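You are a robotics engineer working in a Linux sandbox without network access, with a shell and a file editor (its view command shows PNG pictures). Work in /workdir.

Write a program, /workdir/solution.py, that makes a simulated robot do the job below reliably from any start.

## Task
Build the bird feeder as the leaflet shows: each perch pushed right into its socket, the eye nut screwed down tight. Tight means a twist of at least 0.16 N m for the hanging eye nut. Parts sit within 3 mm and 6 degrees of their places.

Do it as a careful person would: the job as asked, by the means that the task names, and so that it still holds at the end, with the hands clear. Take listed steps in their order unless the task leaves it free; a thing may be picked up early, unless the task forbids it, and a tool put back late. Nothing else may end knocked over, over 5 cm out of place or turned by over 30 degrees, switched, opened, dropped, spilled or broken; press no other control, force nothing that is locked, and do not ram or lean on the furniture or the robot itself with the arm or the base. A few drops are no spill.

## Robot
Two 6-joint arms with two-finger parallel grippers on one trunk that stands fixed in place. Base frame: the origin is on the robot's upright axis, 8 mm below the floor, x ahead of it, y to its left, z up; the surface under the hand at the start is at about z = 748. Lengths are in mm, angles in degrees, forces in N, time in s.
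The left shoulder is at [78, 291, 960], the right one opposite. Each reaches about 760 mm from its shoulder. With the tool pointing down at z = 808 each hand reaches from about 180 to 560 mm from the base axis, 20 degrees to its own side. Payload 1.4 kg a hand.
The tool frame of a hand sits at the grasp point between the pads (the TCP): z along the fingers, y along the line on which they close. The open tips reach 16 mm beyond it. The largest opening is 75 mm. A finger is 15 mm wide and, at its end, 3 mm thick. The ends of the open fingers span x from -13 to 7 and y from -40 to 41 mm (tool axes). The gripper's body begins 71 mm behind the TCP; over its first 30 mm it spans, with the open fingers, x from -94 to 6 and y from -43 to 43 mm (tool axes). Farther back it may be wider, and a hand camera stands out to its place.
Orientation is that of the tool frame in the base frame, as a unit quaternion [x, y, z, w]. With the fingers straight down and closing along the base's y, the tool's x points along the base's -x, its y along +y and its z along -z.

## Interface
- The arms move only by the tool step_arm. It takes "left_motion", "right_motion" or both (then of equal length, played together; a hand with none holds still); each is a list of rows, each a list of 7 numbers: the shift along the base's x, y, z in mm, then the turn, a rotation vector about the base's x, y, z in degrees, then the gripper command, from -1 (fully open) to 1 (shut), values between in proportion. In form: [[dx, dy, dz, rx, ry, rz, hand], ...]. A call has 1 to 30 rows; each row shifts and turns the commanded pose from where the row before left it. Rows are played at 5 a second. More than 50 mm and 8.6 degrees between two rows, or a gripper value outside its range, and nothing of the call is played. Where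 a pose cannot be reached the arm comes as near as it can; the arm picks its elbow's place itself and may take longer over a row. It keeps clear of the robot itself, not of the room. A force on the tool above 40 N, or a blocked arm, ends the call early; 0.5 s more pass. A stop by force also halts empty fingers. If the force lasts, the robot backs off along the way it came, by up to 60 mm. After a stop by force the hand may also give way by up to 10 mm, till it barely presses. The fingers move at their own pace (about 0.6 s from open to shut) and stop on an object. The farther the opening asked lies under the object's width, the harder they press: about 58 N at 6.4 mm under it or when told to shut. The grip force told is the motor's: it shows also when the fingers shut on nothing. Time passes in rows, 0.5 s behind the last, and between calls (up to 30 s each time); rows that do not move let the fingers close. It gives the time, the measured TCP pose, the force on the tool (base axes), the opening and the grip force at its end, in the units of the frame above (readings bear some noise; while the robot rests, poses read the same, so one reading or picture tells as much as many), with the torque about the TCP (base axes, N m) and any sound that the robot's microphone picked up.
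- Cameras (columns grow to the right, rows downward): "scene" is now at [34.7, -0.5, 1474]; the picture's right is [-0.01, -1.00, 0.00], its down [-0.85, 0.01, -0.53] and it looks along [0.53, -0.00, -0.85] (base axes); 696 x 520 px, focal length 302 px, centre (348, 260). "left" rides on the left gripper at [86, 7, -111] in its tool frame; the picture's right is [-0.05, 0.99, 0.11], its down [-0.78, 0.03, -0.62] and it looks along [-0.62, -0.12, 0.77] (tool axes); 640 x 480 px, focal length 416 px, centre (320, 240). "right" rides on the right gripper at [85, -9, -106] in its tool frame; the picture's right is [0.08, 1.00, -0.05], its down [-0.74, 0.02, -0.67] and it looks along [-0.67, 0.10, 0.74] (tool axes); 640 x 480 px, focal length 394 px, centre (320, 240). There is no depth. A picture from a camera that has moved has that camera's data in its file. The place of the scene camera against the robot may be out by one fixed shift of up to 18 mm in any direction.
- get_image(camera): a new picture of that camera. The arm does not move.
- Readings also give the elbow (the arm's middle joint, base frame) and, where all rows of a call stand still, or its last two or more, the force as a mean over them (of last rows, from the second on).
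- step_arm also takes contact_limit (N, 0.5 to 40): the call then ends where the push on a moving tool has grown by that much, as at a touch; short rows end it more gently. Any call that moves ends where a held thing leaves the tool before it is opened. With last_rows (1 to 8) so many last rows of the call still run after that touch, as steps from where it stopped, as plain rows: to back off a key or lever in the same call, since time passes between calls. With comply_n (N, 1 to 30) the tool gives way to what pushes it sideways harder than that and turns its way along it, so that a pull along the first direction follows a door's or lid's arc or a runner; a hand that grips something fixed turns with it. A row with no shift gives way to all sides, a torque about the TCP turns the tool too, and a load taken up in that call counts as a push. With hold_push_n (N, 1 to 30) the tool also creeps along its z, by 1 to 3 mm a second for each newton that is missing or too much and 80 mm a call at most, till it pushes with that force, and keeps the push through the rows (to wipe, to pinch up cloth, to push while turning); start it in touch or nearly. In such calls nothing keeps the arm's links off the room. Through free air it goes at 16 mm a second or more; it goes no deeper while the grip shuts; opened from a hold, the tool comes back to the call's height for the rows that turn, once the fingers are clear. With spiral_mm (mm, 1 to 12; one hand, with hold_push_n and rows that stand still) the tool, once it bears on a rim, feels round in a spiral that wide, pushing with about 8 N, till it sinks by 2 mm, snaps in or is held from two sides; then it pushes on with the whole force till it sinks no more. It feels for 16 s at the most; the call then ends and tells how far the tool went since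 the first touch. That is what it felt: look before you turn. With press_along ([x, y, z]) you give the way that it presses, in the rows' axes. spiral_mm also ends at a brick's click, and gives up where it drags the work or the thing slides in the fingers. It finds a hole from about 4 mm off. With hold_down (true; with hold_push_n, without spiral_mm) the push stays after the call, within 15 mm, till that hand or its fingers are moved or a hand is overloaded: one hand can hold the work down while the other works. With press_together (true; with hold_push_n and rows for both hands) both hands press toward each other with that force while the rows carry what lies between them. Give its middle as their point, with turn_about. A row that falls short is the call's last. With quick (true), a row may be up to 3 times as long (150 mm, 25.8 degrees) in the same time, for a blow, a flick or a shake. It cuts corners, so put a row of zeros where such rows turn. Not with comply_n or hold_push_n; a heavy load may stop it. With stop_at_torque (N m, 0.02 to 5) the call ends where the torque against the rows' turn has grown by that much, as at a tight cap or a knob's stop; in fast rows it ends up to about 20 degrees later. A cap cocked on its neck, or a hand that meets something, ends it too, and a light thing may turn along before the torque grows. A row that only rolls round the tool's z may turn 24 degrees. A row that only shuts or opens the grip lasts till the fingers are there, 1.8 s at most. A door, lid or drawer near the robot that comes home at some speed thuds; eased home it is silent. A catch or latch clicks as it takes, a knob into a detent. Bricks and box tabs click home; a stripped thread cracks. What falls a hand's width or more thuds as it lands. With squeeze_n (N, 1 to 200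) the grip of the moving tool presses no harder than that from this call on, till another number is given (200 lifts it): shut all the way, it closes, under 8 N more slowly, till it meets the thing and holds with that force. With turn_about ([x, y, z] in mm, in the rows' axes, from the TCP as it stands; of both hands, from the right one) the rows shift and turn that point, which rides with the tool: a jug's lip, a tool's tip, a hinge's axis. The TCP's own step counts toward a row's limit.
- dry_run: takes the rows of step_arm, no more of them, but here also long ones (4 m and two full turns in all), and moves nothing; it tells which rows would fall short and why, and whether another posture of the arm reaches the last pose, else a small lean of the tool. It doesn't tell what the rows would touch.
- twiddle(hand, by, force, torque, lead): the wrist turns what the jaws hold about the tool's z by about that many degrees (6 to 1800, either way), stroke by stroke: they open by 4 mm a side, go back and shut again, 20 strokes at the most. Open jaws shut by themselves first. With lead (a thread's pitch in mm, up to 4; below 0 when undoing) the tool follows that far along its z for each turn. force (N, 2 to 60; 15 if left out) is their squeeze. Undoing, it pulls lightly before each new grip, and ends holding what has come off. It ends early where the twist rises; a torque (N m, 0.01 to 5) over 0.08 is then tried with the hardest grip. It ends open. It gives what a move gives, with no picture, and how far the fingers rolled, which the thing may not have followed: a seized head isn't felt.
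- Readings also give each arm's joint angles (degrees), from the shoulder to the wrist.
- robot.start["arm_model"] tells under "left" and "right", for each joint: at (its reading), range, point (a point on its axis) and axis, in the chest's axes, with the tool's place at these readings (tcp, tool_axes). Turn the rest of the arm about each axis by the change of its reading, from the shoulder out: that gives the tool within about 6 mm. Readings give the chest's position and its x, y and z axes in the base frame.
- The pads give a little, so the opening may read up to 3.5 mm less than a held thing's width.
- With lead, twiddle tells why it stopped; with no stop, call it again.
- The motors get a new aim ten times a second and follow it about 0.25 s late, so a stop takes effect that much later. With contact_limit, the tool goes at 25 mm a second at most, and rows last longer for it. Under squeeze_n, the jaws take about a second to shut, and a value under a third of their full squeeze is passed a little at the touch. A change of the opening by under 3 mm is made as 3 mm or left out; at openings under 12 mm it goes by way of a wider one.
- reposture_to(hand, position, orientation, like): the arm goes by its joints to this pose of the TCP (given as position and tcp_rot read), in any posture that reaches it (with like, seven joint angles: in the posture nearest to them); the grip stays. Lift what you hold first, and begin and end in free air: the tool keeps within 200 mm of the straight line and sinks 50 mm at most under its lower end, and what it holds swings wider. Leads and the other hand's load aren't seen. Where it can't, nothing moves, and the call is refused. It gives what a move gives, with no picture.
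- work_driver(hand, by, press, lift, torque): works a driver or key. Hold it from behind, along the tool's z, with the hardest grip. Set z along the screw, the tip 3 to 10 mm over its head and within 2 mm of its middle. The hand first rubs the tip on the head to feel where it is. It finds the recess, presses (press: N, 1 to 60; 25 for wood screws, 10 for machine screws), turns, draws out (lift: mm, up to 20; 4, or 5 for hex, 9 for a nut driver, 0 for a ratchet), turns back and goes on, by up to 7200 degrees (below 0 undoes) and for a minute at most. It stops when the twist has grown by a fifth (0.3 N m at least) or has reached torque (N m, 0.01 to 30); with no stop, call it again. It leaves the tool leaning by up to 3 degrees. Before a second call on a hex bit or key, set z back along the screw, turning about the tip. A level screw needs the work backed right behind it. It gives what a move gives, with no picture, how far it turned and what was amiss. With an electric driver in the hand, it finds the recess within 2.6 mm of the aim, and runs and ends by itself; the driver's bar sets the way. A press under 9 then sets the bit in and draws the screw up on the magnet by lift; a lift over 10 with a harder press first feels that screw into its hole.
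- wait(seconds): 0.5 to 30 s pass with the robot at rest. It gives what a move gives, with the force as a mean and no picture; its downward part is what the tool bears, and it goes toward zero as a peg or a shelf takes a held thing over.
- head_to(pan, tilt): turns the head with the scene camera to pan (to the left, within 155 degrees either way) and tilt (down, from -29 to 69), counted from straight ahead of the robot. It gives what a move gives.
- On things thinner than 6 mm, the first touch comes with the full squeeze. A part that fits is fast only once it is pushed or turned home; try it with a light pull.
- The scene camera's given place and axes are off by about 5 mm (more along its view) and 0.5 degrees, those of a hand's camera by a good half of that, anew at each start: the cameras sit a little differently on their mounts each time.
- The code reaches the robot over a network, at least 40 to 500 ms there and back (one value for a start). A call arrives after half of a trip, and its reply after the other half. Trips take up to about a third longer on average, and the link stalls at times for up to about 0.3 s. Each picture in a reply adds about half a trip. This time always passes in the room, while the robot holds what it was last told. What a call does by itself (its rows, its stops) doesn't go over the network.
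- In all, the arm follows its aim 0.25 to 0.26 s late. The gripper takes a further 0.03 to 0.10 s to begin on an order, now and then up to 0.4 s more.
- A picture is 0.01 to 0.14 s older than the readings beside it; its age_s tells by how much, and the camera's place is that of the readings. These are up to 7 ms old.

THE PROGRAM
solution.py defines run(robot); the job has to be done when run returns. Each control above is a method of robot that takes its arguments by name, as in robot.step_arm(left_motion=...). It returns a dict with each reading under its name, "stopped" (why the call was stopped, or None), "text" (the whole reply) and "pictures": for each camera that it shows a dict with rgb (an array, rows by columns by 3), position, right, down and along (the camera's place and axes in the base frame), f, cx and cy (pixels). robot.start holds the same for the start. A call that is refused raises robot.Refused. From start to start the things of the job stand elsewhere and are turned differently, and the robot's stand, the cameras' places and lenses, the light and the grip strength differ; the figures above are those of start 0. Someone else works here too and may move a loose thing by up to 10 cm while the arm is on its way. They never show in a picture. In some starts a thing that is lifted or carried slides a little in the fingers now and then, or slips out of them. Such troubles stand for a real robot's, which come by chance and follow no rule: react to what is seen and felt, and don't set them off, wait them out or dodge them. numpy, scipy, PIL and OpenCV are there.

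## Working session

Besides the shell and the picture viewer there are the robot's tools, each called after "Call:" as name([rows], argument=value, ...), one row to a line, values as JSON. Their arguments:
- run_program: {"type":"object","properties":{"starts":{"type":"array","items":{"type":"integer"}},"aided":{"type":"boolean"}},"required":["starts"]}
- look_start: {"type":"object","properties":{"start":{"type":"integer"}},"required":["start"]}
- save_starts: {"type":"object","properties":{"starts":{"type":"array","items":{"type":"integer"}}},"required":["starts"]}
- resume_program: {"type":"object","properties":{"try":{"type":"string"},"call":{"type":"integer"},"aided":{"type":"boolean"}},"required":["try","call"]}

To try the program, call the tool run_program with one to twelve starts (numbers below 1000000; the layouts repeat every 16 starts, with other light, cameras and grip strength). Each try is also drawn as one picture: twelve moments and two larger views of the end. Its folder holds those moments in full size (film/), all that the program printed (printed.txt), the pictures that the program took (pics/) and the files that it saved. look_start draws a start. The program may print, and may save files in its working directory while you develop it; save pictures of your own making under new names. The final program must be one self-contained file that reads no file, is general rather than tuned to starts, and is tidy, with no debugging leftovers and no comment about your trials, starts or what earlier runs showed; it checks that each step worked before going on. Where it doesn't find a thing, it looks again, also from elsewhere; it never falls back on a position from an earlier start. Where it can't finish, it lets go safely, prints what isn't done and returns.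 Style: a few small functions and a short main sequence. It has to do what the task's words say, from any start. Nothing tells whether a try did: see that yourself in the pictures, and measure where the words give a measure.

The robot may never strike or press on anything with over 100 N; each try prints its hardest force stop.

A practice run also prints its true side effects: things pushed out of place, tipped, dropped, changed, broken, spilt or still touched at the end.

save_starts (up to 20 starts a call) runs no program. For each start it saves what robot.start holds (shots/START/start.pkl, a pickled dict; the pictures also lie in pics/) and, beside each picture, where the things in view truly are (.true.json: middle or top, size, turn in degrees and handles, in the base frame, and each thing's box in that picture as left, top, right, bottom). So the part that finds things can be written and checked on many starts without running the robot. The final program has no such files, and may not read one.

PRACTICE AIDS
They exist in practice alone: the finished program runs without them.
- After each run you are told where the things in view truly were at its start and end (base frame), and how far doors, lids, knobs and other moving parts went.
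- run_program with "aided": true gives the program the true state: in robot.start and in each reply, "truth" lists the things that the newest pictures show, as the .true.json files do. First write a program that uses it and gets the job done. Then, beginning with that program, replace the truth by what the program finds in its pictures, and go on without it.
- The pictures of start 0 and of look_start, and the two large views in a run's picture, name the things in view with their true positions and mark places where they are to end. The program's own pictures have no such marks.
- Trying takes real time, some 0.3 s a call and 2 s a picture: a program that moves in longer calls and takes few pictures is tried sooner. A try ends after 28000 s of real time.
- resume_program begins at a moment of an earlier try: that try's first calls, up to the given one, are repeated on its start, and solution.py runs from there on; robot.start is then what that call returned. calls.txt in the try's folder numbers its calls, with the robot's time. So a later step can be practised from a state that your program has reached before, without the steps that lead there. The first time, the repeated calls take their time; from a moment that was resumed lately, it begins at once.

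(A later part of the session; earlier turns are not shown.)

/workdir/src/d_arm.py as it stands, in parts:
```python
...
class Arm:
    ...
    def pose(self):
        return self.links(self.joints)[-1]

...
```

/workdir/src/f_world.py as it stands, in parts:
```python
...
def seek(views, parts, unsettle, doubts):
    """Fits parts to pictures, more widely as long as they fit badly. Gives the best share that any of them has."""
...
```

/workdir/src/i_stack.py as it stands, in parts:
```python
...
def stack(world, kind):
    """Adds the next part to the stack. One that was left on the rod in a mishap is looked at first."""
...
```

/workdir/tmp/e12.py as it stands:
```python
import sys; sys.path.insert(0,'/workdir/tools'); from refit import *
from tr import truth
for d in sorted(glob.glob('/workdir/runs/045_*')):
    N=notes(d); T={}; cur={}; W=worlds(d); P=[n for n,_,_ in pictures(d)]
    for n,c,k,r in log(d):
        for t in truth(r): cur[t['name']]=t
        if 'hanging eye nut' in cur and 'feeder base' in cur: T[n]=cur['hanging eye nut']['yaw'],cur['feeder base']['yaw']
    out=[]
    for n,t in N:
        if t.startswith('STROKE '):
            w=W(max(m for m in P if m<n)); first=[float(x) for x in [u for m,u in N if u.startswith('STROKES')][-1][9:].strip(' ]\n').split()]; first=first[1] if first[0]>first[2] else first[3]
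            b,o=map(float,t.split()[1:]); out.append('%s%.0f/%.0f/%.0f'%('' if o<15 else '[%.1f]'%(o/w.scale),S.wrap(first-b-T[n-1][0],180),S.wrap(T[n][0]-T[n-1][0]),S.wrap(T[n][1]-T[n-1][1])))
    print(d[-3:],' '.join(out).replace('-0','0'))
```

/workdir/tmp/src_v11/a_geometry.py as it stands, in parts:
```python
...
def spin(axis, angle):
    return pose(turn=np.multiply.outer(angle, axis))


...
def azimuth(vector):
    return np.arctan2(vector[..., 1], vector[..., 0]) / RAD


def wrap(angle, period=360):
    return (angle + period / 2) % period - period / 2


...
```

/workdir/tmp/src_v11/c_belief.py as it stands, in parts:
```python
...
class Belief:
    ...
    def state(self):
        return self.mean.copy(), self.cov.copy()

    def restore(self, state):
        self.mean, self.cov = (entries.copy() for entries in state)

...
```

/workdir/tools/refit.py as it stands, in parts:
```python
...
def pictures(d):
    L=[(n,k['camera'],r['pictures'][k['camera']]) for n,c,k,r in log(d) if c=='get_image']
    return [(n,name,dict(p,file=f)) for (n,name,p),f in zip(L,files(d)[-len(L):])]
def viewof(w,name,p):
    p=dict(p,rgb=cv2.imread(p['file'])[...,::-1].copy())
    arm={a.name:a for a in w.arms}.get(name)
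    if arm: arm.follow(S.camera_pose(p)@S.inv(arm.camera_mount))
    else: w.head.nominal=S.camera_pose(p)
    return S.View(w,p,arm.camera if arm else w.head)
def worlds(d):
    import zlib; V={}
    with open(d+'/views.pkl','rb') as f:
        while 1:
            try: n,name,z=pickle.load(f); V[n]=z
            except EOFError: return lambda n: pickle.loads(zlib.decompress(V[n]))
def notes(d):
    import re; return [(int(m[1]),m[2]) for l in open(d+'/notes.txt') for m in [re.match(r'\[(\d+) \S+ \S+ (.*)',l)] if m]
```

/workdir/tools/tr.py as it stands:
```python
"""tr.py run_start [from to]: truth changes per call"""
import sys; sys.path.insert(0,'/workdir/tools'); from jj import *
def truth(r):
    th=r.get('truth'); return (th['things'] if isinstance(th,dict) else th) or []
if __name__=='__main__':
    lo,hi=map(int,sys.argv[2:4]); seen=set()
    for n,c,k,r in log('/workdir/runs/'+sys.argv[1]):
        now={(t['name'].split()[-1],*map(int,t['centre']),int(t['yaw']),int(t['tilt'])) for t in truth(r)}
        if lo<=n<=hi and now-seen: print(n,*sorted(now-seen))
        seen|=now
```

```bash
cd /workdir && export OMP_NUM_THREADS=1 PYTHONPATH=$PYTHONPATH:/workdir && python tools/tr.py 045_start137 808 842 | cut -c1-200 | grep -E "nut|base|perch" | head -60; python tmp/e12.py
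```

```text
808 ('base', 609, -50, 869, 161, 0) ('cone', 609, -50, 768, 119, 0) ('lid', 609, -50, 949, -164, 0) ('nut', 609, -50, 1001, 162, 0) ('perch', 589, -111, 766, -108, 23) ('perch', 589, -110, 859, -108, 
809 ('base', 610, -48, 869, 159, 0) ('cone', 610, -48, 768, 117, 0) ('lid', 610, -48, 949, -166, 0) ('nut', 610, -48, 1001, 156, 0) ('perch', 587, -108, 859, -110, 68) ('perch', 588, -108, 766, -110, 
810 ('perch', 587, -108, 766, -110, 23)
816 ('base', 611, -48, 870, 159, 0) ('cone', 610, -48, 769, 117, 0) ('lid', 611, -48, 950, -166, 0) ('nut', 612, -48, 1001, 156, 0) ('perch', 588, -108, 767, -110, 23) ('perch', 588, -108, 860, -110, 
818 ('perch', 588, -108, 859, -110, 68) ('perch', 633, 11, 766, -111, 23)
820 ('nut', 610, -48, 1001, 155, 0)
822 ('nut', 611, -48, 1001, 155, 0)
823 ('base', 622, -54, 869, 171, 0) ('cone', 622, -54, 768, 129, 0) ('lid', 621, -54, 949, -154, 0) ('nut', 622, -54, 1001, 171, 0) ('perch', 611, -117, 859, -99, 68) ('perch', 612, -117, 766, -98, 23
824 ('perch', 630, 8, 859, -98, 45) ('ring', 621, -55, 873, 82, 0)
830 ('base', 621, -58, 869, -153, 0) ('cone', 621, -58, 768, 165, 0) ('lid', 620, -59, 949, -119, 0) ('nut', 621, -58, 1001, -122, 0) ('perch', 591, -3, 859, -61, 45) ('perch', 592, -2, 766, -62, 23) 
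831 ('perch', 641, -149, 757, -46, 13) ('perch', 693, -157, 751, 73, 135)
832 ('perch', 641, -149, 757, -46, 14) ('tube', 621, -59, 920, 154, 0)
833 ('nut', 621, -58, 1001, -128, 0) ('perch', 641, -149, 757, -46, 15)
834 ('nut', 621, -58, 1001, -134, 0) ('perch', 640, -149, 757, -46, 19)
835 ('nut', 621, -58, 1001, -141, 0) ('perch', 628, -163, 751, -39, 140)
836 ('base', 621, -58, 869, -154, 0) ('lid', 620, -58, 949, -119, 0) ('nut', 621, -58, 1001, -147, 0) ('perch', 591, -3, 859, -62, 45) ('ring', 621, -59, 781, 116, 0) ('roof', 620, -58, 961, -69, 0)
837 ('nut', 621, -58, 1001, -148, 0)
114 [29.3]-2/0/0 -6/-5/0 [29.7]-1/-1/0 [29.3]-1/-1/0 [30.1]-1/0/0 -4/-4/0 [29.7]-2/-1/0 -5/-4/0 [29.7]-1/0/0 [29.3]-1/-2/0 0/-1/0 [28.6]-1/-4/0 [29.0]0/-1/0 43/-34/0
121 [29.6]-4/0/0 -6/-4/0 [29.8]-4/0/0 -10/-9/0 [29.8]-4/0/0 -8/-6/0 [29.6]-3/0/0 -6/-4/0 [29.4]-3/-1/0 -5/-3/0 [29.6]-3/0/0 -6/-4/0 [29.4]-2/0/0 -6/-4/0 [29.6]-1/0/0 -6/-5/0 [29.6]-4/-1/0 -6/-5/0 [29.6]-2/0/0 -5/-2/-1 [29.3]-2/0/0
123 [29.7]-2/0/0 -5/-4/0 [29.7]-1/0/0 -5/-5/0 [29.7]-1/0/0 -6/-6/0 [29.7]-1/0/0 -5/-4/0 [29.7]-1/0/0 -4/-5/0 [29.7]-4/0/0 -6/-6/0 [29.7]-1/0/0 -5/-6/0 [29.7]-1/0/0 -4/-4/0 [29.4]0/0/0 -3/-2/-1
125 [29.8]-2/0/0 -5/-4/0 [29.8]-4/0/0 -3/-2/0 [30.2]-6/0/0 -9/-9/0 [30.2]-5/0/0 -7/-6/0 [30.2]-6/0/0 -8/-7/0 [30.5]-8/0/0 -7/-6/0 [30.2]-9/0/0 -7/-5/0 [30.2]-5/-1/0 -6/-4/0 [29.8]-6/0/0 -7/-4/-2
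130 [29.5]0/-1/0 -2/-2/0 [29.8]-1/0/0 -2/-2/0 [29.8]0/0/0 [29.5]0/-1/0 [29.8]0/0/0 0/-1/0 [29.8]-1/0/0 -1/-1/0 [29.8]-1/0/0 -2/-2/0 [29.5]-1/1/0
132 [29.9]-4/0/0 -2/-1/0 [29.9]-1/0/0 [29.7]-1/-1/0 -3/-2/0 [29.7]-1/0/0 0/1/0 [29.9]-2/0/0 -2/-2/0 [29.6]-1/-1/0 -1/0/0 [29.7]-1/0/0 0/1/0 [29.7]-2/0/0 -1/-1/0 [29.4]-1/0/0
136 [29.7]0/0/0 [29.7]-1/0/0 [29.7]0/-3/0 0/0/0 [29.7]1/0/0 [30.3]1/0/0 -11/-11/0 [29.7]1/0/0 0/0/0 [29.7]1/0/0 [29.7]1/0/0 [30.3]-2/0/0 [29.7]-3/0/0 35/-43/-1
137 [29.7]-3/0/0 -7/-7/0 [29.7]-1/0/0 -5/-5/0 [29.3]0/0/0 -4/-3/0 [29.7]0/0/0 -1/0/0 [29.7]0/0/0 -5/-5/0 [29.3]-1/-2/0 [29.7]0/0/0 1/0/0 [29.3]0/-2/0 -1/0/0 [29.3]0/0/0 [29.3]0/-1/0 -3/-1/0 [29.7]-2/0/0 -35/67/36
139 [30.3]89/1/0 -14/-13/0 [29.6]1/0/0 1/0/0 [29.6]1/0/0 1/0/0 [29.4]0/0/0 -4/-4/0 [29.4]0/0/0 -5/-6/0 [29.6]0/0/0 [30.0]1/0/0 -7/-7/0 [28.9]0/-1/0 [28.7]0/-1/0
140 0/0/0 [29.8]-1/0/0 -6/-6/0 [29.8]-1/0/0 -6/-6/0 [29.8]-2/-1/0 -5/-5/0 [29.8]-1/0/0 [29.6]0/0/0 -6/-6/0 [29.8]-3/0/0 -6/-6/0 [29.8]-2/0/0 -6/-6/0 [29.6]-1/0/0 -7/-8/0 [29.2]0/0/0
142 [19.1]5/-41/0 0/0/0 [29.6]0/-1/0 -5/-4/0 [29.6]0/0/0 0/0/0 [29.6]0/0/0 [29.6]1/0/0 -3/-3/0 [29.6]1/0/0 [30.2]1/0/0 -7/-6/0 [29.3]1/0/0
143 [29.9]-3/0/0 -7/-6/0 [29.8]-2/0/0 -4/-3/0 [29.8]-1/-1/0 -3/-1/0 [30.1]-1/0/0 -7/-6/0 [30.1]-2/0/0 [30.1]-1/0/0 [30.1]-2/0/0 -8/-7/0 [29.8]-1/0/0
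```

```bash
cd /workdir && cat src/e_vision.py | sed -n 120,233p; cat src/f_world.py; grep -n "nut" src/b_shapes.py
```

```text
    return np.vstack([motion, np.eye(motion.shape[1])[view.world.growth]])


def search(view, part, rows, jacobian):
    """Tries poses all over the part's uncertainty and moves the mean to the one that fits best."""
    belief, rng = view.world.belief, view.world.rng
    values, vectors = np.linalg.eigh(jacobian @ belief.cov @ jacobian.T)
    root = vectors * np.sqrt(np.maximum(values, 0))
    pixels, normals, motion = view.outline(part, rows[::len(rows) // 150 + 1])
    motion = motion @ root
    across = np.einsum("ni,nij->nj", normals, motion)
    stiffness, axes = np.linalg.eigh(across.T @ across / len(across))
    spread = np.sqrt(np.maximum(stiffness, 1e-9))
    best, blur = np.zeros(7), 1.3 * spread.max()
    while blur > 0.8:
        steps = (rng.normal(size=(900, 7)) * np.minimum(1.3, blur / spread)) @ axes.T
        tries = best + np.vstack([np.zeros(7), steps])
        if blur > 9 and part.kind not in ("perch", "hand") and np.ptp(pixels, axis=0).min() > 25:
            rim = rows[::len(rows) // 150 + 1, 9] > 0
            shifted = pixels[rim] + np.einsum("nij,kj->kni", motion[rim], tries)
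            scores = view.contrast(shifted, normals[rim], blur / 4)
        else:
            reach = int(3 * blur + 2)
            strength = np.minimum(view.profiles(pixels + motion @ best, normals, reach), 0.1) * 10
            strength = cv2.GaussianBlur(strength.astype(np.float32), (0, 1), max(blur / 3, 0.8))
            columns = np.rint(2 * ((tries - best) @ across.T + reach)).astype(int).clip(0, 4 * reach)
            scores = strength[np.arange(len(pixels)), columns].mean(1)
        best = tries[(scores * (1 - 0.006 * (tries ** 2).sum(1))).argmax()]
        blur /= 2
    belief.mean = belief.mean + belief.cov @ jacobian.T @ np.linalg.pinv(root, 1e-5).T @ best


def refine(view, part, rows, jacobian, prior):
    """Pulls the part's edges onto the picture's. Gives the information gained and the share that fits.

    Blur may swell or shrink a silhouette by a part of a pixel, which is fitted along."""
    belief, swelling = view.world.belief, 0
    for reach in (3, 2, 2, 2):
        _, normals, motion = view.outline(part, rows)
        offsets, _, trust = view.match(part, rows, reach)
        misfits = offsets - swelling * rows[:, 9]
        weights = trust / (1 + (misfits / (0.3 * reach)) ** 2)
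        weights *= 6 * min(1, 25 / (weights.sum() + 1e-9))
        slopes = np.c_[np.einsum("ni,nij->nj", normals, motion), rows[:, 9]]
        normal, pulls = slopes.T @ (slopes * weights[:, None]), slopes.T @ (weights * offsets)
        coupling, before = normal[:7, 7] / (normal[7, 7] + 10), belief.mean
        information, pull = normal[:7, :7] - np.outer(coupling, normal[7, :7]), pulls[:7] - coupling * pulls[7]
        belief.mean = prior + belief.gain(jacobian, information) @ (pull + information @ jacobian @ (before - prior))
        swelling = pulls[7] / (normal[7, 7] + 10) - coupling @ jacobian @ (belief.mean - before)
    return information, np.average((abs(misfits) < 1) * trust, weights=(1 + 2 * rows[:, 9]) * (0.5 + trust))


def agreement(view, perch, rows):
    """How well the picture bears out a perch's edges, with one hue inside them. Those across it count as much as all others."""
    pixels, normals, motion = view.outline(perch, rows)
    offsets, strength, trust = view.match(perch, rows, 2)
    hues = np.diff(np.log(sample(view.light, (pixels - 2.5 * normals)[None])[0] + 100)) / GAMMA
    misfits = offsets ** 4 + (norm(hues - np.median(hues, 0), axis=1) / 0.3) ** 4
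    across = (normals * unit(motion[..., 0])).sum(1) ** 4 * (1 + rows[:, 9])
    return np.average((trust + 2 * strength / (strength + 0.15)) / (2 + 2 * misfits), weights=across + across.mean())


def sweep(view, part, rows, jacobian, prior):
    """Moves a perch along its length, where little but its ends tells the place, to where it fits best."""
    belief, steps = view.world.belief, np.linspace(-3.5, 3.5, 101)
    shifts = steps * np.sqrt(jacobian[0] @ belief.cov @ jacobian[0]) - jacobian[0] @ (belief.mean - prior)
    scores = [agreement(view, part, rows + shift * np.eye(10)[0]) for shift in shifts]
    belief.mean[part.index[0]] += shifts[np.argmax(scores - 0.008 * steps ** 2)]


def fit(view, part):
    """Updates the belief from one part in one picture, and gives the share of its edges that fit.

    None: it is out of sight. 0: it is not where it was expected."""
    belief, prior = view.world.belief, view.world.belief.mean
    rows = view.edges(part)
    if rows[:, 9].sum() < 20:
        return None
    jacobian = relative_jacobian(view, part)
    search(view, part, rows, jacobian)
    if part.kind == "perch":
        refine(view, part, rows, jacobian, prior)
        sweep(view, part, rows, jacobian, prior)
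    rows = view.edges(part)
    if rows[:, 9].sum() >= 20:
        information, share = refine(view, part, rows, jacobian, prior)
        step = jacobian @ (belief.mean - prior)
        surprise = step @ np.linalg.pinv(jacobian @ belief.cov @ jacobian.T, 1e-10) @ step
        trace(view, part, rows, share, surprise)
        if share > 0.5 and surprise < 40:
            belief.tighten(jacobian, information)
            return share
    belief.mean = prior
    return 0


def fit_all(view, parts):
    """The shares that fit gives for several parts. As a false first fit misleads the rest, other orders are tried too."""
    belief, trials = view.world.belief, []
    before, order = belief.state(), list(parts)
    for _ in range(3):
        belief.restore(before)
        shares = dict.fromkeys(parts) | {part: fit(view, part) for part in order}
        order = [part for part in order if shares[part] is not None]
        trials.append((sum(shares[part] for part in order), shares, belief.state()))
        if all(shares[part] > 0.74 for part in order):
            break
        order = order[1:] + order[:1]
    _, shares, state = max(trials, key=lambda trial: trial[0])
    belief.restore(state)
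    trace_all(view, shares, len(trials))
    return shares


# ---------------------------------------------------------------- the robot in its room

KIT = ["base", "roof", "ring", "ring", "lid", "cone", "tube", "tube"] + ["perch"] * 4 + ["nut"]


class World:
    """The robot's controls together with all that is known about the room."""

    def __init__(self, robot):
        self.robot, self.belief, self.rng = robot, Belief(), np.random.default_rng(0)
        self.growth = self.belief.add([0])[0]
        self.table = Frame(self.belief, None, slide(Z, 745), (0, 0, 7, 0, 0, 0))
        self.arms = [Arm(self.belief, name, robot.start) for name in ("left", "right")]
        neck = Frame(self.belief, None, np.eye(4), (9, 9, 9, 0, 0, 0))
        self.head = Frame(self.belief, neck, camera_pose(robot.start["pictures"]["scene"]), (5, 5, 8, 0.6, 0.6, 0.6))
        self.parts, self.stack, self.retries = [], [], 0
        self.missing = [Part(self, kind, np.eye(4), np.zeros(6)) for kind in KIT]
        self.fixtures, self.rest, self.grain, self.line = PLATFORM, None, None, 90
        self.area = ConvexHull(box((420, 620), (-300, 300))).equations
        for arm in self.arms:
            fit(View(self, robot.start["pictures"][arm.name], arm.camera), arm)
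        self.belief.fade([self.growth], [0.04], 0)

    @property
    def scale(self):
        return 1 + self.belief.mean[self.growth]

    @property
    def level(self):
        return origin(self.table.pose())[2]

    def other(self, arm):
        return self.arms[arm is self.arms[0]]

    def loose(self, *kinds):
        """The parts, of any kind or of these, that lie on the table."""
        return [part for part in self.parts
                if part.parent is self.table and part not in self.stack and part.kind in (kinds or SHAPES)]

    def lose(self, part):
        self.parts.remove(part)
        self.missing.append(part)

    def whims(self, count):
        """Factors on scores that make a choice vary the more, the more often a step has failed."""
        return self.rng.uniform(1 - 0.15 * self.retries, 1, count)

    def call(self, control, **arguments):
        reply = getattr(self.robot, control)(**arguments)
        for arm in self.arms:
            arm.follow(arm.reading(reply))
            arm.opening, arm.posture = max(reply[arm.name + "_grip_width"], 0), reply[arm.name + "_joint angles"]
        return reply

    def view(self, arm=None):
        """A new picture from a hand's camera, or from the head's."""
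        name = arm.name if arm else "scene"
        picture = self.robot.get_image(camera=name)["pictures"][name]
        if arm:
            arm.follow(camera_pose(picture) @ inv(arm.camera_mount))
        else:
            self.head.nominal = camera_pose(picture)
        return View(self, picture, arm.camera if arm else self.head)


def look(world, arm, parts=None):
    """Fits the parts, by default all, to a new picture and tells for each whether it was found."""
    return fit_all(world.view(arm), parts or world.parts)


def seek(views, parts, unsettle, doubts):
    """Fits parts to pictures, more widely as long as they fit badly. Gives the best share that any of them has."""
    belief, trials = views[0].world.belief, []
    before = belief.state()
    for doubt in doubts:
        belief.restore(before)
        unsettle(doubt)
        shares = [share for view in views for share in fit_all(view, parts).values() if share is not None] or [0]
        share = np.maximum(shares, CHANCE_FIT).mean()
        trials.append((share - 0.12 - 0.03 * len(trials) if trials else max(share, 0.5), max(shares), belief.state()))
        if trials[-1][0] > 0.7:
            break
    _, share, state = max(trials, key=lambda trial: trial[0])
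    belief.restore(state)
    note("seek", parts[0].kind, np.array([trial[0] for trial in trials]), "WIDE" * (state is not trials[0][2]))
    return share


def seek_stack(world, views, doubts=(0, 4, 12)):
    """Finds the feeder again, which may have been nudged, and tells whether that worked."""

    def unsettle(doubt):
        world.stack[0].scatter(doubt)
        world.stack[0].loosen((0, 0, 0, 0, 0, doubt * (len(world.stack) > 2)))
        for arm in world.arms:
            world.belief.cov[arm.play, arm.play] += np.square(min(doubt, 6) * np.array(JOINT_PLAY))

    return seek(views, world.stack, unsettle, doubts)

91:    "nut": [Solid([(2.8, 0), (9.8, 0), (9.8, 16.3), (0, 16.3), (0, 12), (2.8, 12)]),
```

```bash
cd /workdir && cat tools/refit.py tmp/e5.py; sed -n 85,100p src/b_shapes.py; grep -n -E "STROKE|twist|gap|TROUBLE|STOPPED|held" runs/045_start114/notes.txt | tail -32 | cut -c1-150;  grep -n -E "STROKE|twist|gap|TROUBLE|STOPPED|held" runs/045_start136/notes.txt | tail -32 | cut -c1-150
```

```text
import sys,pickle,glob,cv2,os; sys.path.insert(0,'/workdir/tools'); from jj import *
np.set_printoptions(precision=2,suppress=True,linewidth=200)
def files(d): return [f for f in sorted(glob.glob(d+'/pics/*.png'),key=lambda f:int(os.path.basename(f).split('_')[0])) if '/000_' not in f]
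def pictures(d):
    L=[(n,k['camera'],r['pictures'][k['camera']]) for n,c,k,r in log(d) if c=='get_image']
    return [(n,name,dict(p,file=f)) for (n,name,p),f in zip(L,files(d)[-len(L):])]
def viewof(w,name,p):
    p=dict(p,rgb=cv2.imread(p['file'])[...,::-1].copy())
    arm={a.name:a for a in w.arms}.get(name)
    if arm: arm.follow(S.camera_pose(p)@S.inv(arm.camera_mount))
    else: w.head.nominal=S.camera_pose(p)
    return S.View(w,p,arm.camera if arm else w.head)
def worlds(d):
    import zlib; V={}
    with open(d+'/views.pkl','rb') as f:
        while 1:
            try: n,name,z=pickle.load(f); V[n]=z
            except EOFError: return lambda n: pickle.loads(zlib.decompress(V[n]))
def notes(d):
    import re; return [(int(m[1]),m[2]) for l in open(d+'/notes.txt') for m in [re.match(r'\[(\d+) \S+ \S+ (.*)',l)] if m]
import sys; sys.path.insert(0,'/workdir/tools'); from refit import *
from tr import truth
import time
for d in sorted(glob.glob(f'/workdir/runs/{sys.argv[1]}_*')):
    if not glob.glob(d+'/ck_tight*.pkl'): continue
    N=notes(d); n0=[n for n,t in N if t.startswith('TURN')]
    if not n0: continue
    n0=n0[0]; P={n:(name,p) for n,name,p in pictures(d)}; L=log(d); w=worlds(d)(n0); views=[viewof(w,*P[n]) for n in [m for m in P if m<=n0][-2:]]
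    base=w.stack[0]; perches=[p for p in w.parts if p.kind=='perch']; t=time.time()
    S.seek(views,[base,w.stack[-2]],base.scatter,(1,8)); place,before=base.pose(),w.belief.state(); out=[]
    for turn in range(-90,90,18):
        w.belief.restore(before); base.put(w.table, place @ S.spin(S.Z, turn), (0.7, 0.7, 0.5, 0.1, 0.1, 8))
        s=sum((share or 0) ** 3 for view in views for share in S.fit_all(view, perches).values()); out.append('%.1f@%.0f'%(s,S.azimuth(w.stack[2].pose()[:3,0])%180))
    print(d[-3:],*out,[t['yaw']%180 for t in truth(L[n0-1][3]) if 'ring' in t['name']],int(time.time()-t),flush=True)
    "tube": [Solid([(25.6, 0), (28.9, 0), (28.9, 49.5), (25.6, 49.5)])],
    "lid": [Solid([(3.4, 0), (23.3, 0), (24.1, 0.6), (24.1, 7.2), (28.8, 7.2), (28.8, 11.4), (8.8, 11.9),
                   (8.8, 23.7), (3.4, 23.7)])],
    "roof": [Solid([(3.5, 19.9), (57, 0), (59.9, 0), (59.9, 2.6), (11.3, 21.8), (11.3, 35.4), (3.5, 35.4)])],
    "perch": [Solid([(0, -PERCH_HALF), (3, -PERCH_HALF), (4, -33.3), (4, 33.3), (3, PERCH_HALF), (0, PERCH_HALF)],
                    spin(Y, 90))],
    "nut": [Solid([(2.8, 0), (9.8, 0), (9.8, 16.3), (0, 16.3), (0, 12), (2.8, 12)]),
            Solid(EYE, pose(EYE_HEIGHT * Z, 90 * X))],
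}
CLOUDS = {kind: thinned(np.vstack([solid.cloud() for solid in solids]), 5) for kind, solids in SHAPES.items()}


class Hull:
    """A convex piece of the robot, or of what it carries."""

    def __init__(self, *points):
1014:[710 t1528 w3117] STROKE 101.98 29.6
1018:[716 t1535 w3154] gap 2.2
1021:[719 t1548 w3175] STROKE 27.68 5.9
1025:[725 t1555 w3202] gap 2.06
1029:[729 t1570 w3223] STROKE 102.02 29.6
1030:[731 t1577 w3253] STOPPED stopped in row 19 (right hand): the held thing left the tool; the commanded pose is now the measured one []
1034:[736 t1580 w3265] gap 1.66
1037:[739 t1592 w3282] STROKE 101.73 29.2
1038:[741 t1596 w3305] STOPPED stopped in row 11 (right hand): the held thing left the tool; the commanded pose is now the measured one []
1042:[746 t1599 w3319] gap 1.03
1044:[748 t1605 w3327] STROKE 54.36 5.5
1045:[751 t1608 w3343] twist 34.83 0.09 5.2 0.05 [ 3.3  2.3 12. ]
1046:[752 t1609 w3349] twist 28.03 0.16 5.5 0.08 [ 0.9 -1.  16. ]
1047:[753 t1610 w3355] twist 21.22 0.2 5.5 0.09 [-1.3 -2.8 15.7]
1048:[754 t1611 w3361] twist 14.42 0.27 5.5 0.1 [-1.7 -2.2 14.4]
1049:[755 t1612 w3367] twist 7.61 0.25 5.5 0.06 [-0.8 -1.  14.5]
1050:[756 t1614 w3373] twist 0.81 0.2 5.5 0.02 [-1.3 -1.4 13.2]
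1051:[757 t1615 w3380] twist -6.0 0.32 5.5 0.1 [-1.5 -4.9 14.1]
1055:[761 t1618 w3393] gap 1.09
1058:[764 t1629 w3409] STROKE 101.86 28.5
1059:[766 t1631 w3419] STOPPED stopped in row 5 (right hand): the held thing left the tool; the commanded pose is now the measured one []
1063:[771 t1634 w3433] gap 0.61
1065:[773 t1641 w3443] STROKE 179.64 28.9
1066:[776 t1645 w3467] twist 12.27 0.42 18.9 0.32 [-3.8 -3.6 13.4]
1070:[781 t1650 w3501] gap 0.19
1072:[783 t1656 w3509] STROKE 134.13 5.5
1073:[786 t1659 w3525] twist 56.88 0.24 5.5 0.34 [ 4.6  3.9 15.5]
1074:[787 t1660 w3532] twist 49.89 0.21 5.5 0.28 [ 2.9  1.4 14.8]
1075:[788 t1662 w3538] twist 42.91 0.25 5.5 0.28 [ 3.6  1.3 15.5]
1076:[789 t1663 w3545] twist 35.92 0.53 5.5 0.51 [-3.4 -4.7 15.5]
1077:[790 t1664 w3552] twist 28.93 0.45 5.5 0.39 [-2.  -2.3 17.6]
1081:[794 t1667 w3564] gap 0.29
921:[632 t1373 w2745] STOPPED stopped in row 12 (right hand): the held thing left the tool; the commanded pose is now the measured one []
925:[637 t1376 w2759] gap 4.25
928:[640 t1388 w2776] STROKE 61.6 6.3
932:[646 t1393 w2805] gap 4.24
935:[649 t1405 w2825] STROKE 101.09 31.4
936:[651 t1412 w2863] STOPPED stopped in row 18 (right hand): the held thing left the tool; the commanded pose is now the measured one []
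940:[656 t1415 w2875] gap 3.79
943:[659 t1427 w2893] STROKE 94.18 32.0
947:[665 t1434 w2929] gap 3.44
950:[668 t1448 w2948] STROKE 24.13 6.3
954:[674 t1454 w2981] gap 3.23
956:[676 t1463 w2995] STROKE 101.47 31.4
957:[678 t1468 w3020] STOPPED stopped in row 17 (right hand): the held thing left the tool; the commanded pose is now the measured one []
961:[683 t1471 w3033] gap 2.63
963:[685 t1479 w3042] STROKE 88.75 6.3
967:[691 t1484 w3062] gap 2.56
970:[694 t1496 w3079] STROKE 101.07 31.4
971:[696 t1501 w3105] STOPPED stopped in row 19 (right hand): the held thing left the tool; the commanded pose is now the measured one []
975:[701 t1504 w3119] gap 2.04
978:[704 t1517 w3136] STROKE 101.24 31.4
982:[710 t1524 w3173] gap 1.38
985:[713 t1537 w3194] STROKE 102.42 32.0
989:[719 t1544 w3229] gap 0.8
992:[722 t1556 w3247] STROKE 102.52 31.4
993:[725 t1559 w3266] STOPPED stopped in row 3 (right hand): the held thing left the tool; the commanded pose is now the measured one []
997:[730 t1562 w3284] gap 0.92
1000:[733 t1572 w3296] STROKE 116.49 5.9
1001:[736 t1574 w3311] twist 50.77 0.26 5.9 0.2 [ 4.6  0.  14.1]
1002:[737 t1576 w3318] twist 44.04 0.4 5.9 0.35 [ 5.2  0.2 14.5]
1003:[738 t1577 w3324] twist 37.31 0.6 5.9 0.57 [ 1.6 -1.7 14.6]
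1004:[739 t1578 w3330] twist 30.58 0.6 5.9 0.59 [ 0.1 -2.6 14.6]
1008:[743 t1581 w3343] gap 0.24
```

```bash
cd /workdir && export OMP_NUM_THREADS=1 PYTHONPATH=$PYTHONPATH:/workdir && cat > tmp/e13.py <<'E'
import sys; sys.path.insert(0,'/workdir/tools'); from refit import *
from tr import truth
import time
for s in sys.argv[2:]:
    d=f'/workdir/runs/{sys.argv[1]}_start{s}'
    N=notes(d); P={n:(name,p) for n,name,p in pictures(d)}; W=worlds(d); T={}; cur={}
    for n,c,k,r in log(d):
        for t in truth(r): cur[t['name']]=t
        if 'hanging eye nut' in cur: T[n]=cur['hanging eye nut']['yaw']
    G=[n for n,t in N if t.startswith('gap')]
    for n0 in G[:3]+G[-4:]:
        w=W(n0); views=[viewof(w,*P[n]) for n in [m for m in P if m<=n0][-2:]]
        base,roof,nut=w.stack[0],*w.stack[-2:]; t=time.time()
        y0=S.azimuth(nut.pose()[:3,0])
        S.seek(views,[roof,nut],base.scatter,(1,8)); place,before=nut.pose(),w.belief.state(); out=[]
        y1=S.azimuth(nut.pose()[:3,0])
        for turn in range(0,180,20):
            w.belief.restore(before); nut.put(base, place @ S.spin(S.Z, turn), (0.3,0.3,0.5,0.2,0.2,8))
            sh=[S.fit(view,nut) or 0 for view in views]; out.append((sum(x**3 for x in sh),S.wrap(S.azimuth(nut.pose()[:3,0])-T[n0],180),sh))
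        b=max(out)
        print(s,n0,'prior %.0f seek %.0f best %.0f'%(S.wrap(y0-T[n0],180),S.wrap(y1-T[n0],180),b[1]),np.array(b[2]),'|',*['%.2f@%.0f'%o[:2] for o in out],'%.1f'%(time.time()-t),flush=True)
E
(python tmp/e13.py 045 114 136 137 139 142 121 > tmp/o1.txt 2>&1 &  python tmp/e13.py 045 123 125 130 132 140 143 > tmp/o2.txt 2>&1; wait); cat tmp/o1.txt tmp/o2.txt
```

```text
114 653 prior 2 seek -2 best -2 [0.85 0.85] | 1.24@-2 1.09@-2 0.61@38 0.62@38 0.63@88 0.65@-79 0.53@-71 0.66@-34 1.23@-2 0.5
114 661 prior -2 seek -5 best -5 [0.97 0.8 ] | 1.42@-5 0.87@17 1.04@32 0.98@64 1.09@66 0.98@80 0.92@-54 0.86@-15 1.37@-8 0.5
114 670 prior -1 seek 0 best -1 [0.87 0.95] | 1.43@-1 1.40@0 1.05@49 1.03@53 0.99@59 0.66@-78 0.84@-64 1.09@-13 1.54@-1 0.5
114 761 prior 0 seek 0 best 0 [0.91 0.98] | 1.68@0 1.52@1 0.92@37 0.87@53 0.93@87 1.02@-78 0.95@-55 0.95@-30 1.68@0 0.5
114 771 prior 0 seek 0 best 0 [0.69 0.73] | 0.73@0 0.48@23 0.65@25 0.51@61 0.40@72 0.43@-73 0.42@-69 0.49@-31 0.69@-0 0.7
114 781 prior 44 seek 43 best 16 [0.75 0.5 ] | 0.54@16 0.29@55 0.28@80 0.17@-76 0.18@-68 0.23@-29 0.36@-0 0.40@1 0.41@5 1.0
114 794 prior -0 seek 1 best 2 [0.84 0.85] | 1.21@2 0.74@18 0.91@31 0.86@57 0.90@81 0.97@-82 0.86@-52 0.75@-32 0.75@-30 0.5
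136 609 prior -4 seek -0 best -0 [0.94 0.83] | 1.39@-0 1.31@-0 0.99@44 0.94@44 0.55@81 0.40@89 0.48@-46 0.60@-37 1.25@-0 0.5
136 618 prior 0 seek 1 best 1 [0.97 0.87] | 1.55@1 1.28@1 0.98@34 0.90@72 1.11@85 0.79@-88 1.06@-52 0.84@-49 1.17@1 0.5
136 627 prior 0 seek -0 best -0 [0.92 0.88] | 1.28@-0 1.10@6 0.74@35 0.75@72 0.96@87 1.11@-81 0.98@-52 0.89@-46 1.47@-0 0.5
136 710 prior 1 seek 1 best 1 [0.96 0.92] | 1.67@1 1.03@7 0.82@41 0.94@71 1.06@80 0.81@-87 1.00@-53 0.92@-44 1.49@0 0.6
136 719 prior 0 seek -1 best -1 [0.89 0.95] | 1.57@-1 1.50@0 0.23@39 1.03@65 0.98@75 1.00@-79 1.09@-60 0.84@-49 1.57@-1 0.5
136 730 prior 41 seek 36 best -1 [0.92 0.93] | 0.41@27 0.38@61 0.37@73 0.33@-88 0.30@-63 0.55@-31 1.42@-1 1.57@-1 1.45@-1 0.7
136 743 prior -0 seek 1 best 1 [0.82 0.98] | 1.13@4 1.03@10 0.90@37 0.19@59 0.20@85 0.89@-58 0.89@-57 1.08@-48 1.49@1 0.5
137 645 prior 2 seek -3 best -4 [0.   0.92] | 0.77@-4 0.73@-4 0.27@50 0.27@79 0.23@80 0.22@82 0.34@-67 0.28@-37 0.69@-4 0.3
137 654 prior -3 seek -7 best -7 [0.   0.79] | 0.49@-7 0.33@-4 0.23@35 0.22@41 0.24@77 0.32@87 0.15@-52 0.15@-25 0.44@-9 0.3
137 662 prior -1 seek 0 best 0 [0.   0.94] | 0.83@0 0.81@0 0.22@31 0.24@59 0.24@81 0.22@-81 0.25@-49 0.31@-30 0.80@0 0.3
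137 794 prior 9 seek -3 best -4 [0.   0.83] | 0.57@-4 0.53@-4 0.18@42 0.16@46 0.00@77 0.21@-85 0.17@-43 0.26@-8 0.49@-4 0.4
137 813 prior -2 seek -2 best -1 [0.   0.97] | 0.84@-2 0.91@-1 0.22@33 0.16@63 0.21@86 0.20@89 0.18@-60 0.24@-32 0.88@-1 0.5
137 827 prior -31 seek -35 best 10 [0.   0.65] | 0.19@-34 0.18@-34 0.28@10 0.27@11 0.18@48 0.17@48 0.18@-83 0.16@-45 0.16@-36 0.7
137 840 prior -1 seek -4 best 3 [0.   0.94] | 0.82@0 0.84@3 0.19@34 0.21@33 0.15@75 0.18@-85 0.21@-56 0.22@-30 0.80@2 0.4
139 703 prior 3 seek 4 best 4 [0.85 0.58] | 0.80@5 0.79@5 0.48@44 0.54@44 0.36@-90 0.65@-64 0.51@-60 0.40@-56 0.80@4 0.6
139 712 prior -13 seek -10 best -7 [0.74 0.72] | 0.78@-7 0.64@9 0.39@19 0.34@31 0.43@63 0.48@-70 0.36@-65 0.17@-39 0.39@-13 0.7
139 721 prior -0 seek 1 best 1 [0.92 0.78] | 1.25@1 0.81@-1 0.37@31 0.47@59 0.50@80 0.26@-83 0.46@-40 0.48@-39 1.20@1 0.5
139 808 prior -6 seek -7 best -62 [0.   0.87] | 0.65@-8 0.58@8 0.43@24 0.28@29 0.40@65 0.29@-84 0.65@-62 0.55@-31 0.64@-9 0.7
139 817 prior -0 seek 1 best 1 [0.86 0.7 ] | 0.98@1 0.85@-3 0.36@30 0.47@60 0.42@79 0.59@-61 0.30@-47 0.34@-39 0.68@-4 0.6
139 840 prior -0 seek 0 best -0 [0.89 0.65] | 0.82@0 0.84@-4 0.41@30 0.42@48 0.27@77 0.31@-79 0.48@-59 0.36@-39 0.97@-0 0.7
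139 860 prior 4 seek -4 best 31 [0.63 0.82] | 0.62@-5 0.63@-3 0.81@31 0.65@36 0.47@74 0.48@81 0.32@-51 0.31@-12 0.58@-6 0.7
142 530 prior -1 seek 5 best 10 [0.83 0.  ] | 0.50@8 0.57@10 0.54@11 0.22@52 0.17@-84 0.29@-47 0.24@-42 0.27@-36 0.19@-10 0.4
142 538 prior -0 seek -0 best -0 [0.98 0.  ] | 0.94@-0 0.90@-0 0.31@30 0.28@60 0.25@81 0.26@-80 0.27@-59 0.24@-37 0.25@-3 0.3
142 546 prior -1 seek 0 best 0 [0.96 0.  ] | 0.89@0 0.36@30 0.33@30 0.29@62 0.24@80 0.24@-72 0.32@-45 0.27@-41 0.28@-9 0.3
142 615 prior 0 seek 1 best 1 [0.88 0.  ] | 0.64@1 0.44@-0 0.19@30 0.21@75 0.27@-84 0.27@-82 0.29@-42 0.24@-40 0.67@1 0.3
142 624 prior -3 seek -7 best -8 [0.75 0.  ] | 0.41@-7 0.25@11 0.23@23 0.13@30 0.23@70 0.23@-74 0.27@-71 0.00@-47 0.42@-8 0.4
142 632 prior -0 seek 1 best 1 [0.95 0.  ] | 0.85@1 0.66@-0 0.28@31 0.22@61 0.20@83 0.23@-77 0.27@-44 0.20@-41 0.25@-9 0.3
142 649 prior 0 seek -5 best -7 [0.81 0.  ] | 0.50@-6 0.24@7 0.28@27 0.21@29 0.18@74 0.30@-83 0.22@-56 0.26@-16 0.52@-7 0.4
121 764 prior -0 seek -4 best -4 [0.  0.9] | 0.72@-4 0.71@-4 0.29@32 0.23@82 0.27@82 0.25@85 0.26@-65 0.32@-37 0.69@-5 0.3
121 773 prior -3 seek -6 best -8 [0.   0.85] | 0.60@-7 0.30@-1 0.23@31 0.21@36 0.29@77 0.33@-90 0.27@-63 0.39@-10 0.62@-8 0.3
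121 782 prior -1 seek -0 best -0 [0.   0.98] | 0.91@-0 0.93@-0 0.33@31 0.31@52 0.29@82 0.29@-81 0.32@-56 0.33@-31 0.80@1 0.3
121 920 prior -2 seek -6 best -7 [0.   0.86] | 0.65@-7 0.34@4 0.23@28 0.17@41 0.21@79 0.20@80 0.23@-52 0.24@-12 0.60@-7 0.3
121 930 prior -1 seek 0 best -0 [0. 1.] | 0.99@0 0.99@-0 0.24@34 0.25@58 0.22@76 0.21@-81 0.21@-59 0.29@-31 0.98@0 0.3
121 939 prior -2 seek -5 best -6 [0.   0.79] | 0.47@-6 0.41@-5 0.17@30 0.17@42 0.20@77 0.21@79 0.19@-54 0.19@-18 0.49@-6 0.3
121 960 prior -5 seek -5 best -5 [0.   0.86] | 0.63@-5 0.44@6 0.19@30 0.15@36 0.21@74 0.17@76 0.20@-53 0.26@-15 0.61@-6 0.4
123 565 prior 0 seek -2 best -2 [0.92 0.87] | 1.37@-2 1.00@23 1.12@23 0.61@58 0.51@64 0.56@84 0.54@-65 0.54@-36 1.45@-2 0.5
123 574 prior -2 seek -5 best 2 [0.96 0.63] | 1.12@2 1.10@5 1.07@7 0.78@48 0.91@72 1.05@-74 0.89@-72 0.73@-62 0.94@-8 0.5
123 582 prior -0 seek -0 best -0 [0.93 0.96] | 1.67@-0 1.28@0 0.65@35 0.75@61 0.77@86 1.23@-79 1.22@-79 0.82@-42 1.57@-0 0.5
123 701 prior 0 seek -4 best -4 [0.9 0.8] | 1.24@-4 1.18@-3 1.08@-3 0.36@59 0.60@73 0.81@-66 0.84@-66 0.76@-64 1.09@-5 0.5
123 709 prior -0 seek -0 best -1 [0.97 0.93] | 1.62@-1 1.58@-0 0.49@39 0.58@42 0.82@-85 1.12@-80 1.03@-80 0.62@-40 1.72@-1 0.5
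123 733 prior 0 seek -3 best -4 [0.91 0.8 ] | 1.25@-4 0.93@0 0.92@-0 0.65@45 0.59@79 0.84@-64 0.91@-64 0.91@-59 1.02@-6 0.6
123 749 prior 0 seek 0 best 0 [0.97 0.93] | 1.66@0 1.00@8 1.05@41 1.03@44 0.67@-88 0.74@-76 0.77@-59 0.80@-30 1.71@0 0.8
125 603 prior -0 seek -2 best -3 [0.92 0.82] | 1.11@-2 0.72@4 0.74@17 0.49@46 0.43@77 0.42@-85 0.54@-60 0.48@-32 1.33@-3 0.5
125 611 prior -2 seek -5 best -4 [0.93 0.76] | 1.25@-4 1.16@4 0.92@39 1.02@48 0.92@86 1.15@87 0.83@-81 0.73@-46 1.23@-7 0.5
125 619 prior -1 seek -2 best -2 [0.94 0.91] | 1.59@-2 1.52@-1 0.71@52 0.79@72 0.90@80 0.73@-82 0.75@-56 0.81@-54 1.56@-2 0.5
125 729 prior -3 seek -6 best -6 [0.93 0.74] | 1.22@-6 0.91@3 0.76@40 0.71@46 0.80@84 0.90@86 1.18@-88 0.68@-37 1.18@-7 0.5
125 748 prior -1 seek -2 best -2 [0.95 0.97] | 1.79@-2 1.40@-1 0.65@40 0.82@47 0.82@77 0.84@-82 0.91@-62 1.00@-39 1.12@-16 0.5
125 771 prior -4 seek -7 best -6 [0.89 0.77] | 1.14@-6 1.03@0 0.83@40 0.85@43 1.08@81 0.57@88 0.66@-77 0.90@-9 0.89@-10 0.5
125 783 prior -2 seek -2 best 13 [0.98 0.58] | 0.94@7 1.13@13 0.79@43 1.11@56 1.07@80 0.83@-82 1.12@-54 0.81@-43 0.68@-31 0.5
130 604 prior 2 seek -0 best -0 [0.92 0.72] | 1.15@-0 1.00@4 0.58@35 0.55@36 0.41@89 0.53@-76 0.38@-66 0.69@-29 1.09@3 0.6
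130 613 prior 2 seek -2 best 1 [0.95 0.69] | 1.03@-2 1.19@1 0.75@47 1.01@70 0.94@70 0.98@86 0.83@-76 0.87@-15 1.13@-6 0.5
130 622 prior 1 seek 1 best 1 [0.92 0.89] | 1.50@1 1.02@4 1.05@50 0.84@54 0.72@67 0.80@-78 0.61@-60 0.89@-50 1.43@1 0.5
130 692 prior 0 seek 0 best 0 [0.91 0.85] | 1.36@0 0.77@35 0.83@53 0.94@59 0.49@89 0.65@-73 0.81@-64 0.57@-15 1.08@-0 0.5
130 701 prior -2 seek -2 best -0 [0.93 0.65] | 1.07@-0 1.02@2 0.83@50 0.90@66 0.72@66 0.67@-88 0.69@-51 0.58@-51 0.74@-10 0.6
130 721 prior 1 seek 1 best 1 [0.88 0.87] | 1.34@1 1.23@2 0.72@50 0.98@57 0.84@76 0.83@-81 0.72@-58 1.00@-30 0.96@-14 0.5
130 745 prior 0 seek -5 best -4 [0.91 0.83] | 1.33@-4 1.31@-4 1.03@45 1.16@66 1.06@66 0.98@-75 0.94@-50 1.03@-49 1.32@-7 0.5
132 576 prior -1 seek -4 best -5 [0.95 0.72] | 1.15@-5 1.02@-4 0.75@21 0.55@64 1.02@82 1.06@84 0.95@84 1.09@-6 1.22@-5 0.5
132 584 prior -3 seek -2 best 3 [0.95 0.69] | 1.18@3 1.19@3 1.04@60 1.02@60 1.09@62 0.74@-85 0.71@-50 0.71@-24 1.12@-2 0.6
132 592 prior -1 seek -1 best -1 [0.82 0.96] | 1.09@-17 1.44@-1 0.82@47 0.76@57 0.86@61 0.58@-85 0.78@-68 0.81@-17 0.85@-17 0.5
132 689 prior -1 seek -2 best -1 [0.74 0.98] | 1.15@-17 1.34@-1 0.83@46 0.80@51 0.62@68 0.55@-73 0.64@-60 0.99@-22 0.92@-17 0.5
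132 698 prior -2 seek -1 best 3 [0.95 0.57] | 0.99@1 1.05@3 0.84@26 1.01@61 0.76@64 0.59@84 0.65@-51 0.73@-22 1.02@-6 0.6
132 718 prior -0 seek -1 best -1 [0.94 0.91] | 1.59@-1 1.34@-1 0.80@47 0.64@52 0.57@60 0.59@-79 0.73@-63 0.53@-19 1.43@-1 0.5
132 735 prior -2 seek -1 best -1 [1.   0.82] | 1.54@-1 1.21@14 1.10@43 0.99@41 1.09@86 0.79@-80 1.05@-51 1.02@-45 1.15@-31 0.5
140 616 prior -1 seek 0 best 1 [0.86 0.76] | 1.03@0 1.03@17 1.00@17 0.44@50 0.40@80 0.48@-82 0.44@-63 0.74@-31 1.08@1 0.5
140 625 prior -1 seek -1 best -1 [0.94 0.74] | 1.15@-1 1.22@-1 0.44@29 0.58@59 0.65@78 0.59@-61 0.84@-58 0.54@-35 1.23@-1 0.5
140 634 prior 0 seek -6 best -7 [0.78 0.77] | 0.92@-7 0.78@-3 0.60@26 0.43@32 0.47@66 0.58@75 0.69@-54 0.74@-11 0.94@-7 0.5
140 737 prior -1 seek -1 best -1 [0.92 0.83] | 1.31@-1 1.35@-1 0.43@29 0.49@55 0.51@79 0.34@-74 0.71@-58 0.51@-35 1.27@-1 0.5
140 746 prior 0 seek -5 best -7 [0.77 0.79] | 0.89@-6 0.77@8 0.42@15 0.45@32 0.45@71 0.48@79 0.48@-53 0.60@-49 0.96@-7 0.5
140 765 prior 0 seek 0 best -0 [0.94 0.75] | 1.09@0 1.25@-0 0.40@30 0.46@54 0.31@76 0.31@-84 0.61@-56 0.47@-35 1.05@-0 0.5
140 785 prior 2 seek -4 best -5 [0.76 0.78] | 0.92@-5 0.84@3 0.55@36 0.58@39 0.53@69 0.54@80 0.47@-54 0.41@-19 0.88@-5 0.6
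143 584 prior -6 seek -4 best -4 [0.86 0.  ] | 0.63@-4 0.64@-4 0.22@30 0.20@63 0.19@80 0.23@-82 0.21@-81 0.25@-55 0.63@-4 0.3
143 593 prior -4 seek -7 best -9 [0.71 0.  ] | 0.35@-9 0.25@14 0.27@19 0.18@29 0.20@73 0.25@-86 0.17@-56 0.00@-47 0.30@-10 0.4
143 601 prior -2 seek -2 best -2 [0.85 0.  ] | 0.53@-2 0.44@-4 0.29@29 0.28@62 0.30@79 0.26@-81 0.32@-58 0.29@-37 0.62@-2 0.4
143 671 prior -2 seek -2 best -2 [0.8 0. ] | 0.51@-2 0.38@-6 0.27@28 0.22@70 0.23@75 0.25@-83 0.29@-62 0.21@-36 0.43@-3 0.4
143 680 prior -2 seek -8 best -10 [0.67 0.  ] | 0.29@-9 0.22@18 0.26@20 0.14@24 0.14@64 0.00@-88 0.15@-61 0.00@-48 0.30@-10 0.6
143 688 prior -2 seek -1 best -4 [0.8 0. ] | 0.48@-1 0.51@-4 0.23@29 0.21@52 0.29@78 0.23@-79 0.24@-58 0.26@-40 0.50@-1 0.4
143 709 prior -2 seek -2 best -7 [0.72 0.  ] | 0.37@-7 0.22@8 0.13@23 0.14@41 0.16@71 0.29@-86 0.18@-60 0.25@-9 0.35@-7 0.6
```

```bash
cd /workdir && grep -n "squeeze" src/*.py; ls tmp/exp_*; cat tmp/loader.py; cat tmp/exp_full.py; ls runs/045_start137 | head -40; grep -n STEP runs/045_start137/notes.txt | tail -8
```

```text
src/h_handling.py:160:def clasp(world, arm, part, grip, squeeze):
src/h_handling.py:176:        set_jaws(world, arm, 0, squeeze_n=squeeze)
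src/k_nut.py:57:        set_jaws(world, arm, 0, squeeze_n=20 if twists is None else 200)
tmp/exp_full.py
tmp/exp_nut.py
tmp/exp_survey.py
tmp/exp_tip.py
import os; os.environ.setdefault("OMP_NUM_THREADS","1"); os.environ.setdefault("OPENBLAS_NUM_THREADS","1")
import sys; sys.dont_write_bytecode=True; sys.path.insert(0,'/workdir/tools')
def run(robot):
    import dev; S=dev.load(); ns=S.__dict__; ns['dev']=dev
    exec(compile(open('/workdir/exp.py').read(),'/workdir/exp.py','exec'),ns)
    try: ns['experiment'](dev.rig(S,robot))
    except BaseException:
        import traceback; S.note(traceback.format_exc()); print(traceback.format_exc().splitlines()[-1])
def experiment(robot):
    run(robot)
    for name in ('left','right','scene'): robot.get_image(camera=name)
    note('DONE')
calls.txt
ck_checking_perch_1.pkl
ck_cone.pkl
ck_eye_nut.pkl
ck_finding_the_parts.pkl
ck_finding_the_perches_again.pkl
ck_first_perch.pkl
ck_fourth_perch.pkl
ck_lid.pkl
ck_lining_up_the_perches.pkl
ck_lower_ring.pkl
ck_lower_tube.pkl
ck_making_room_round_the_base.pkl
ck_mapping_the_table.pkl
ck_roof.pkl
ck_second_perch.pkl
ck_third_perch.pkl
ck_tightening_the_nut.pkl
ck_upper_ring.pkl
ck_upper_tube.pkl
film
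film.png
log.pkl
notes.txt
o0006.jpg
o0008.jpg
o0010.jpg
o0012.jpg
o0014.jpg
o0016.jpg
o0018.jpg
o0021.jpg
o0023.jpg
o0025.jpg
o0027.jpg
o0029.jpg
o0032.jpg
o0034.jpg
o0040.jpg
o0045.jpg
699:[478 t1123 w2198] STEP upper tube
771:[531 t1255 w2418] STEP lid
850:[575 t1358 w2572] STEP roof
897:[606 t1431 w2687] STEP eye nut
963:[640 t1512 w2876] STEP tightening the nut
1124:[841 t1933 w4055] STEP finding the perches again
1134:[845 t1946 w4113] STEP checking perch 1
1141:[847 t1978 w4135] STEP checking perch 2
```

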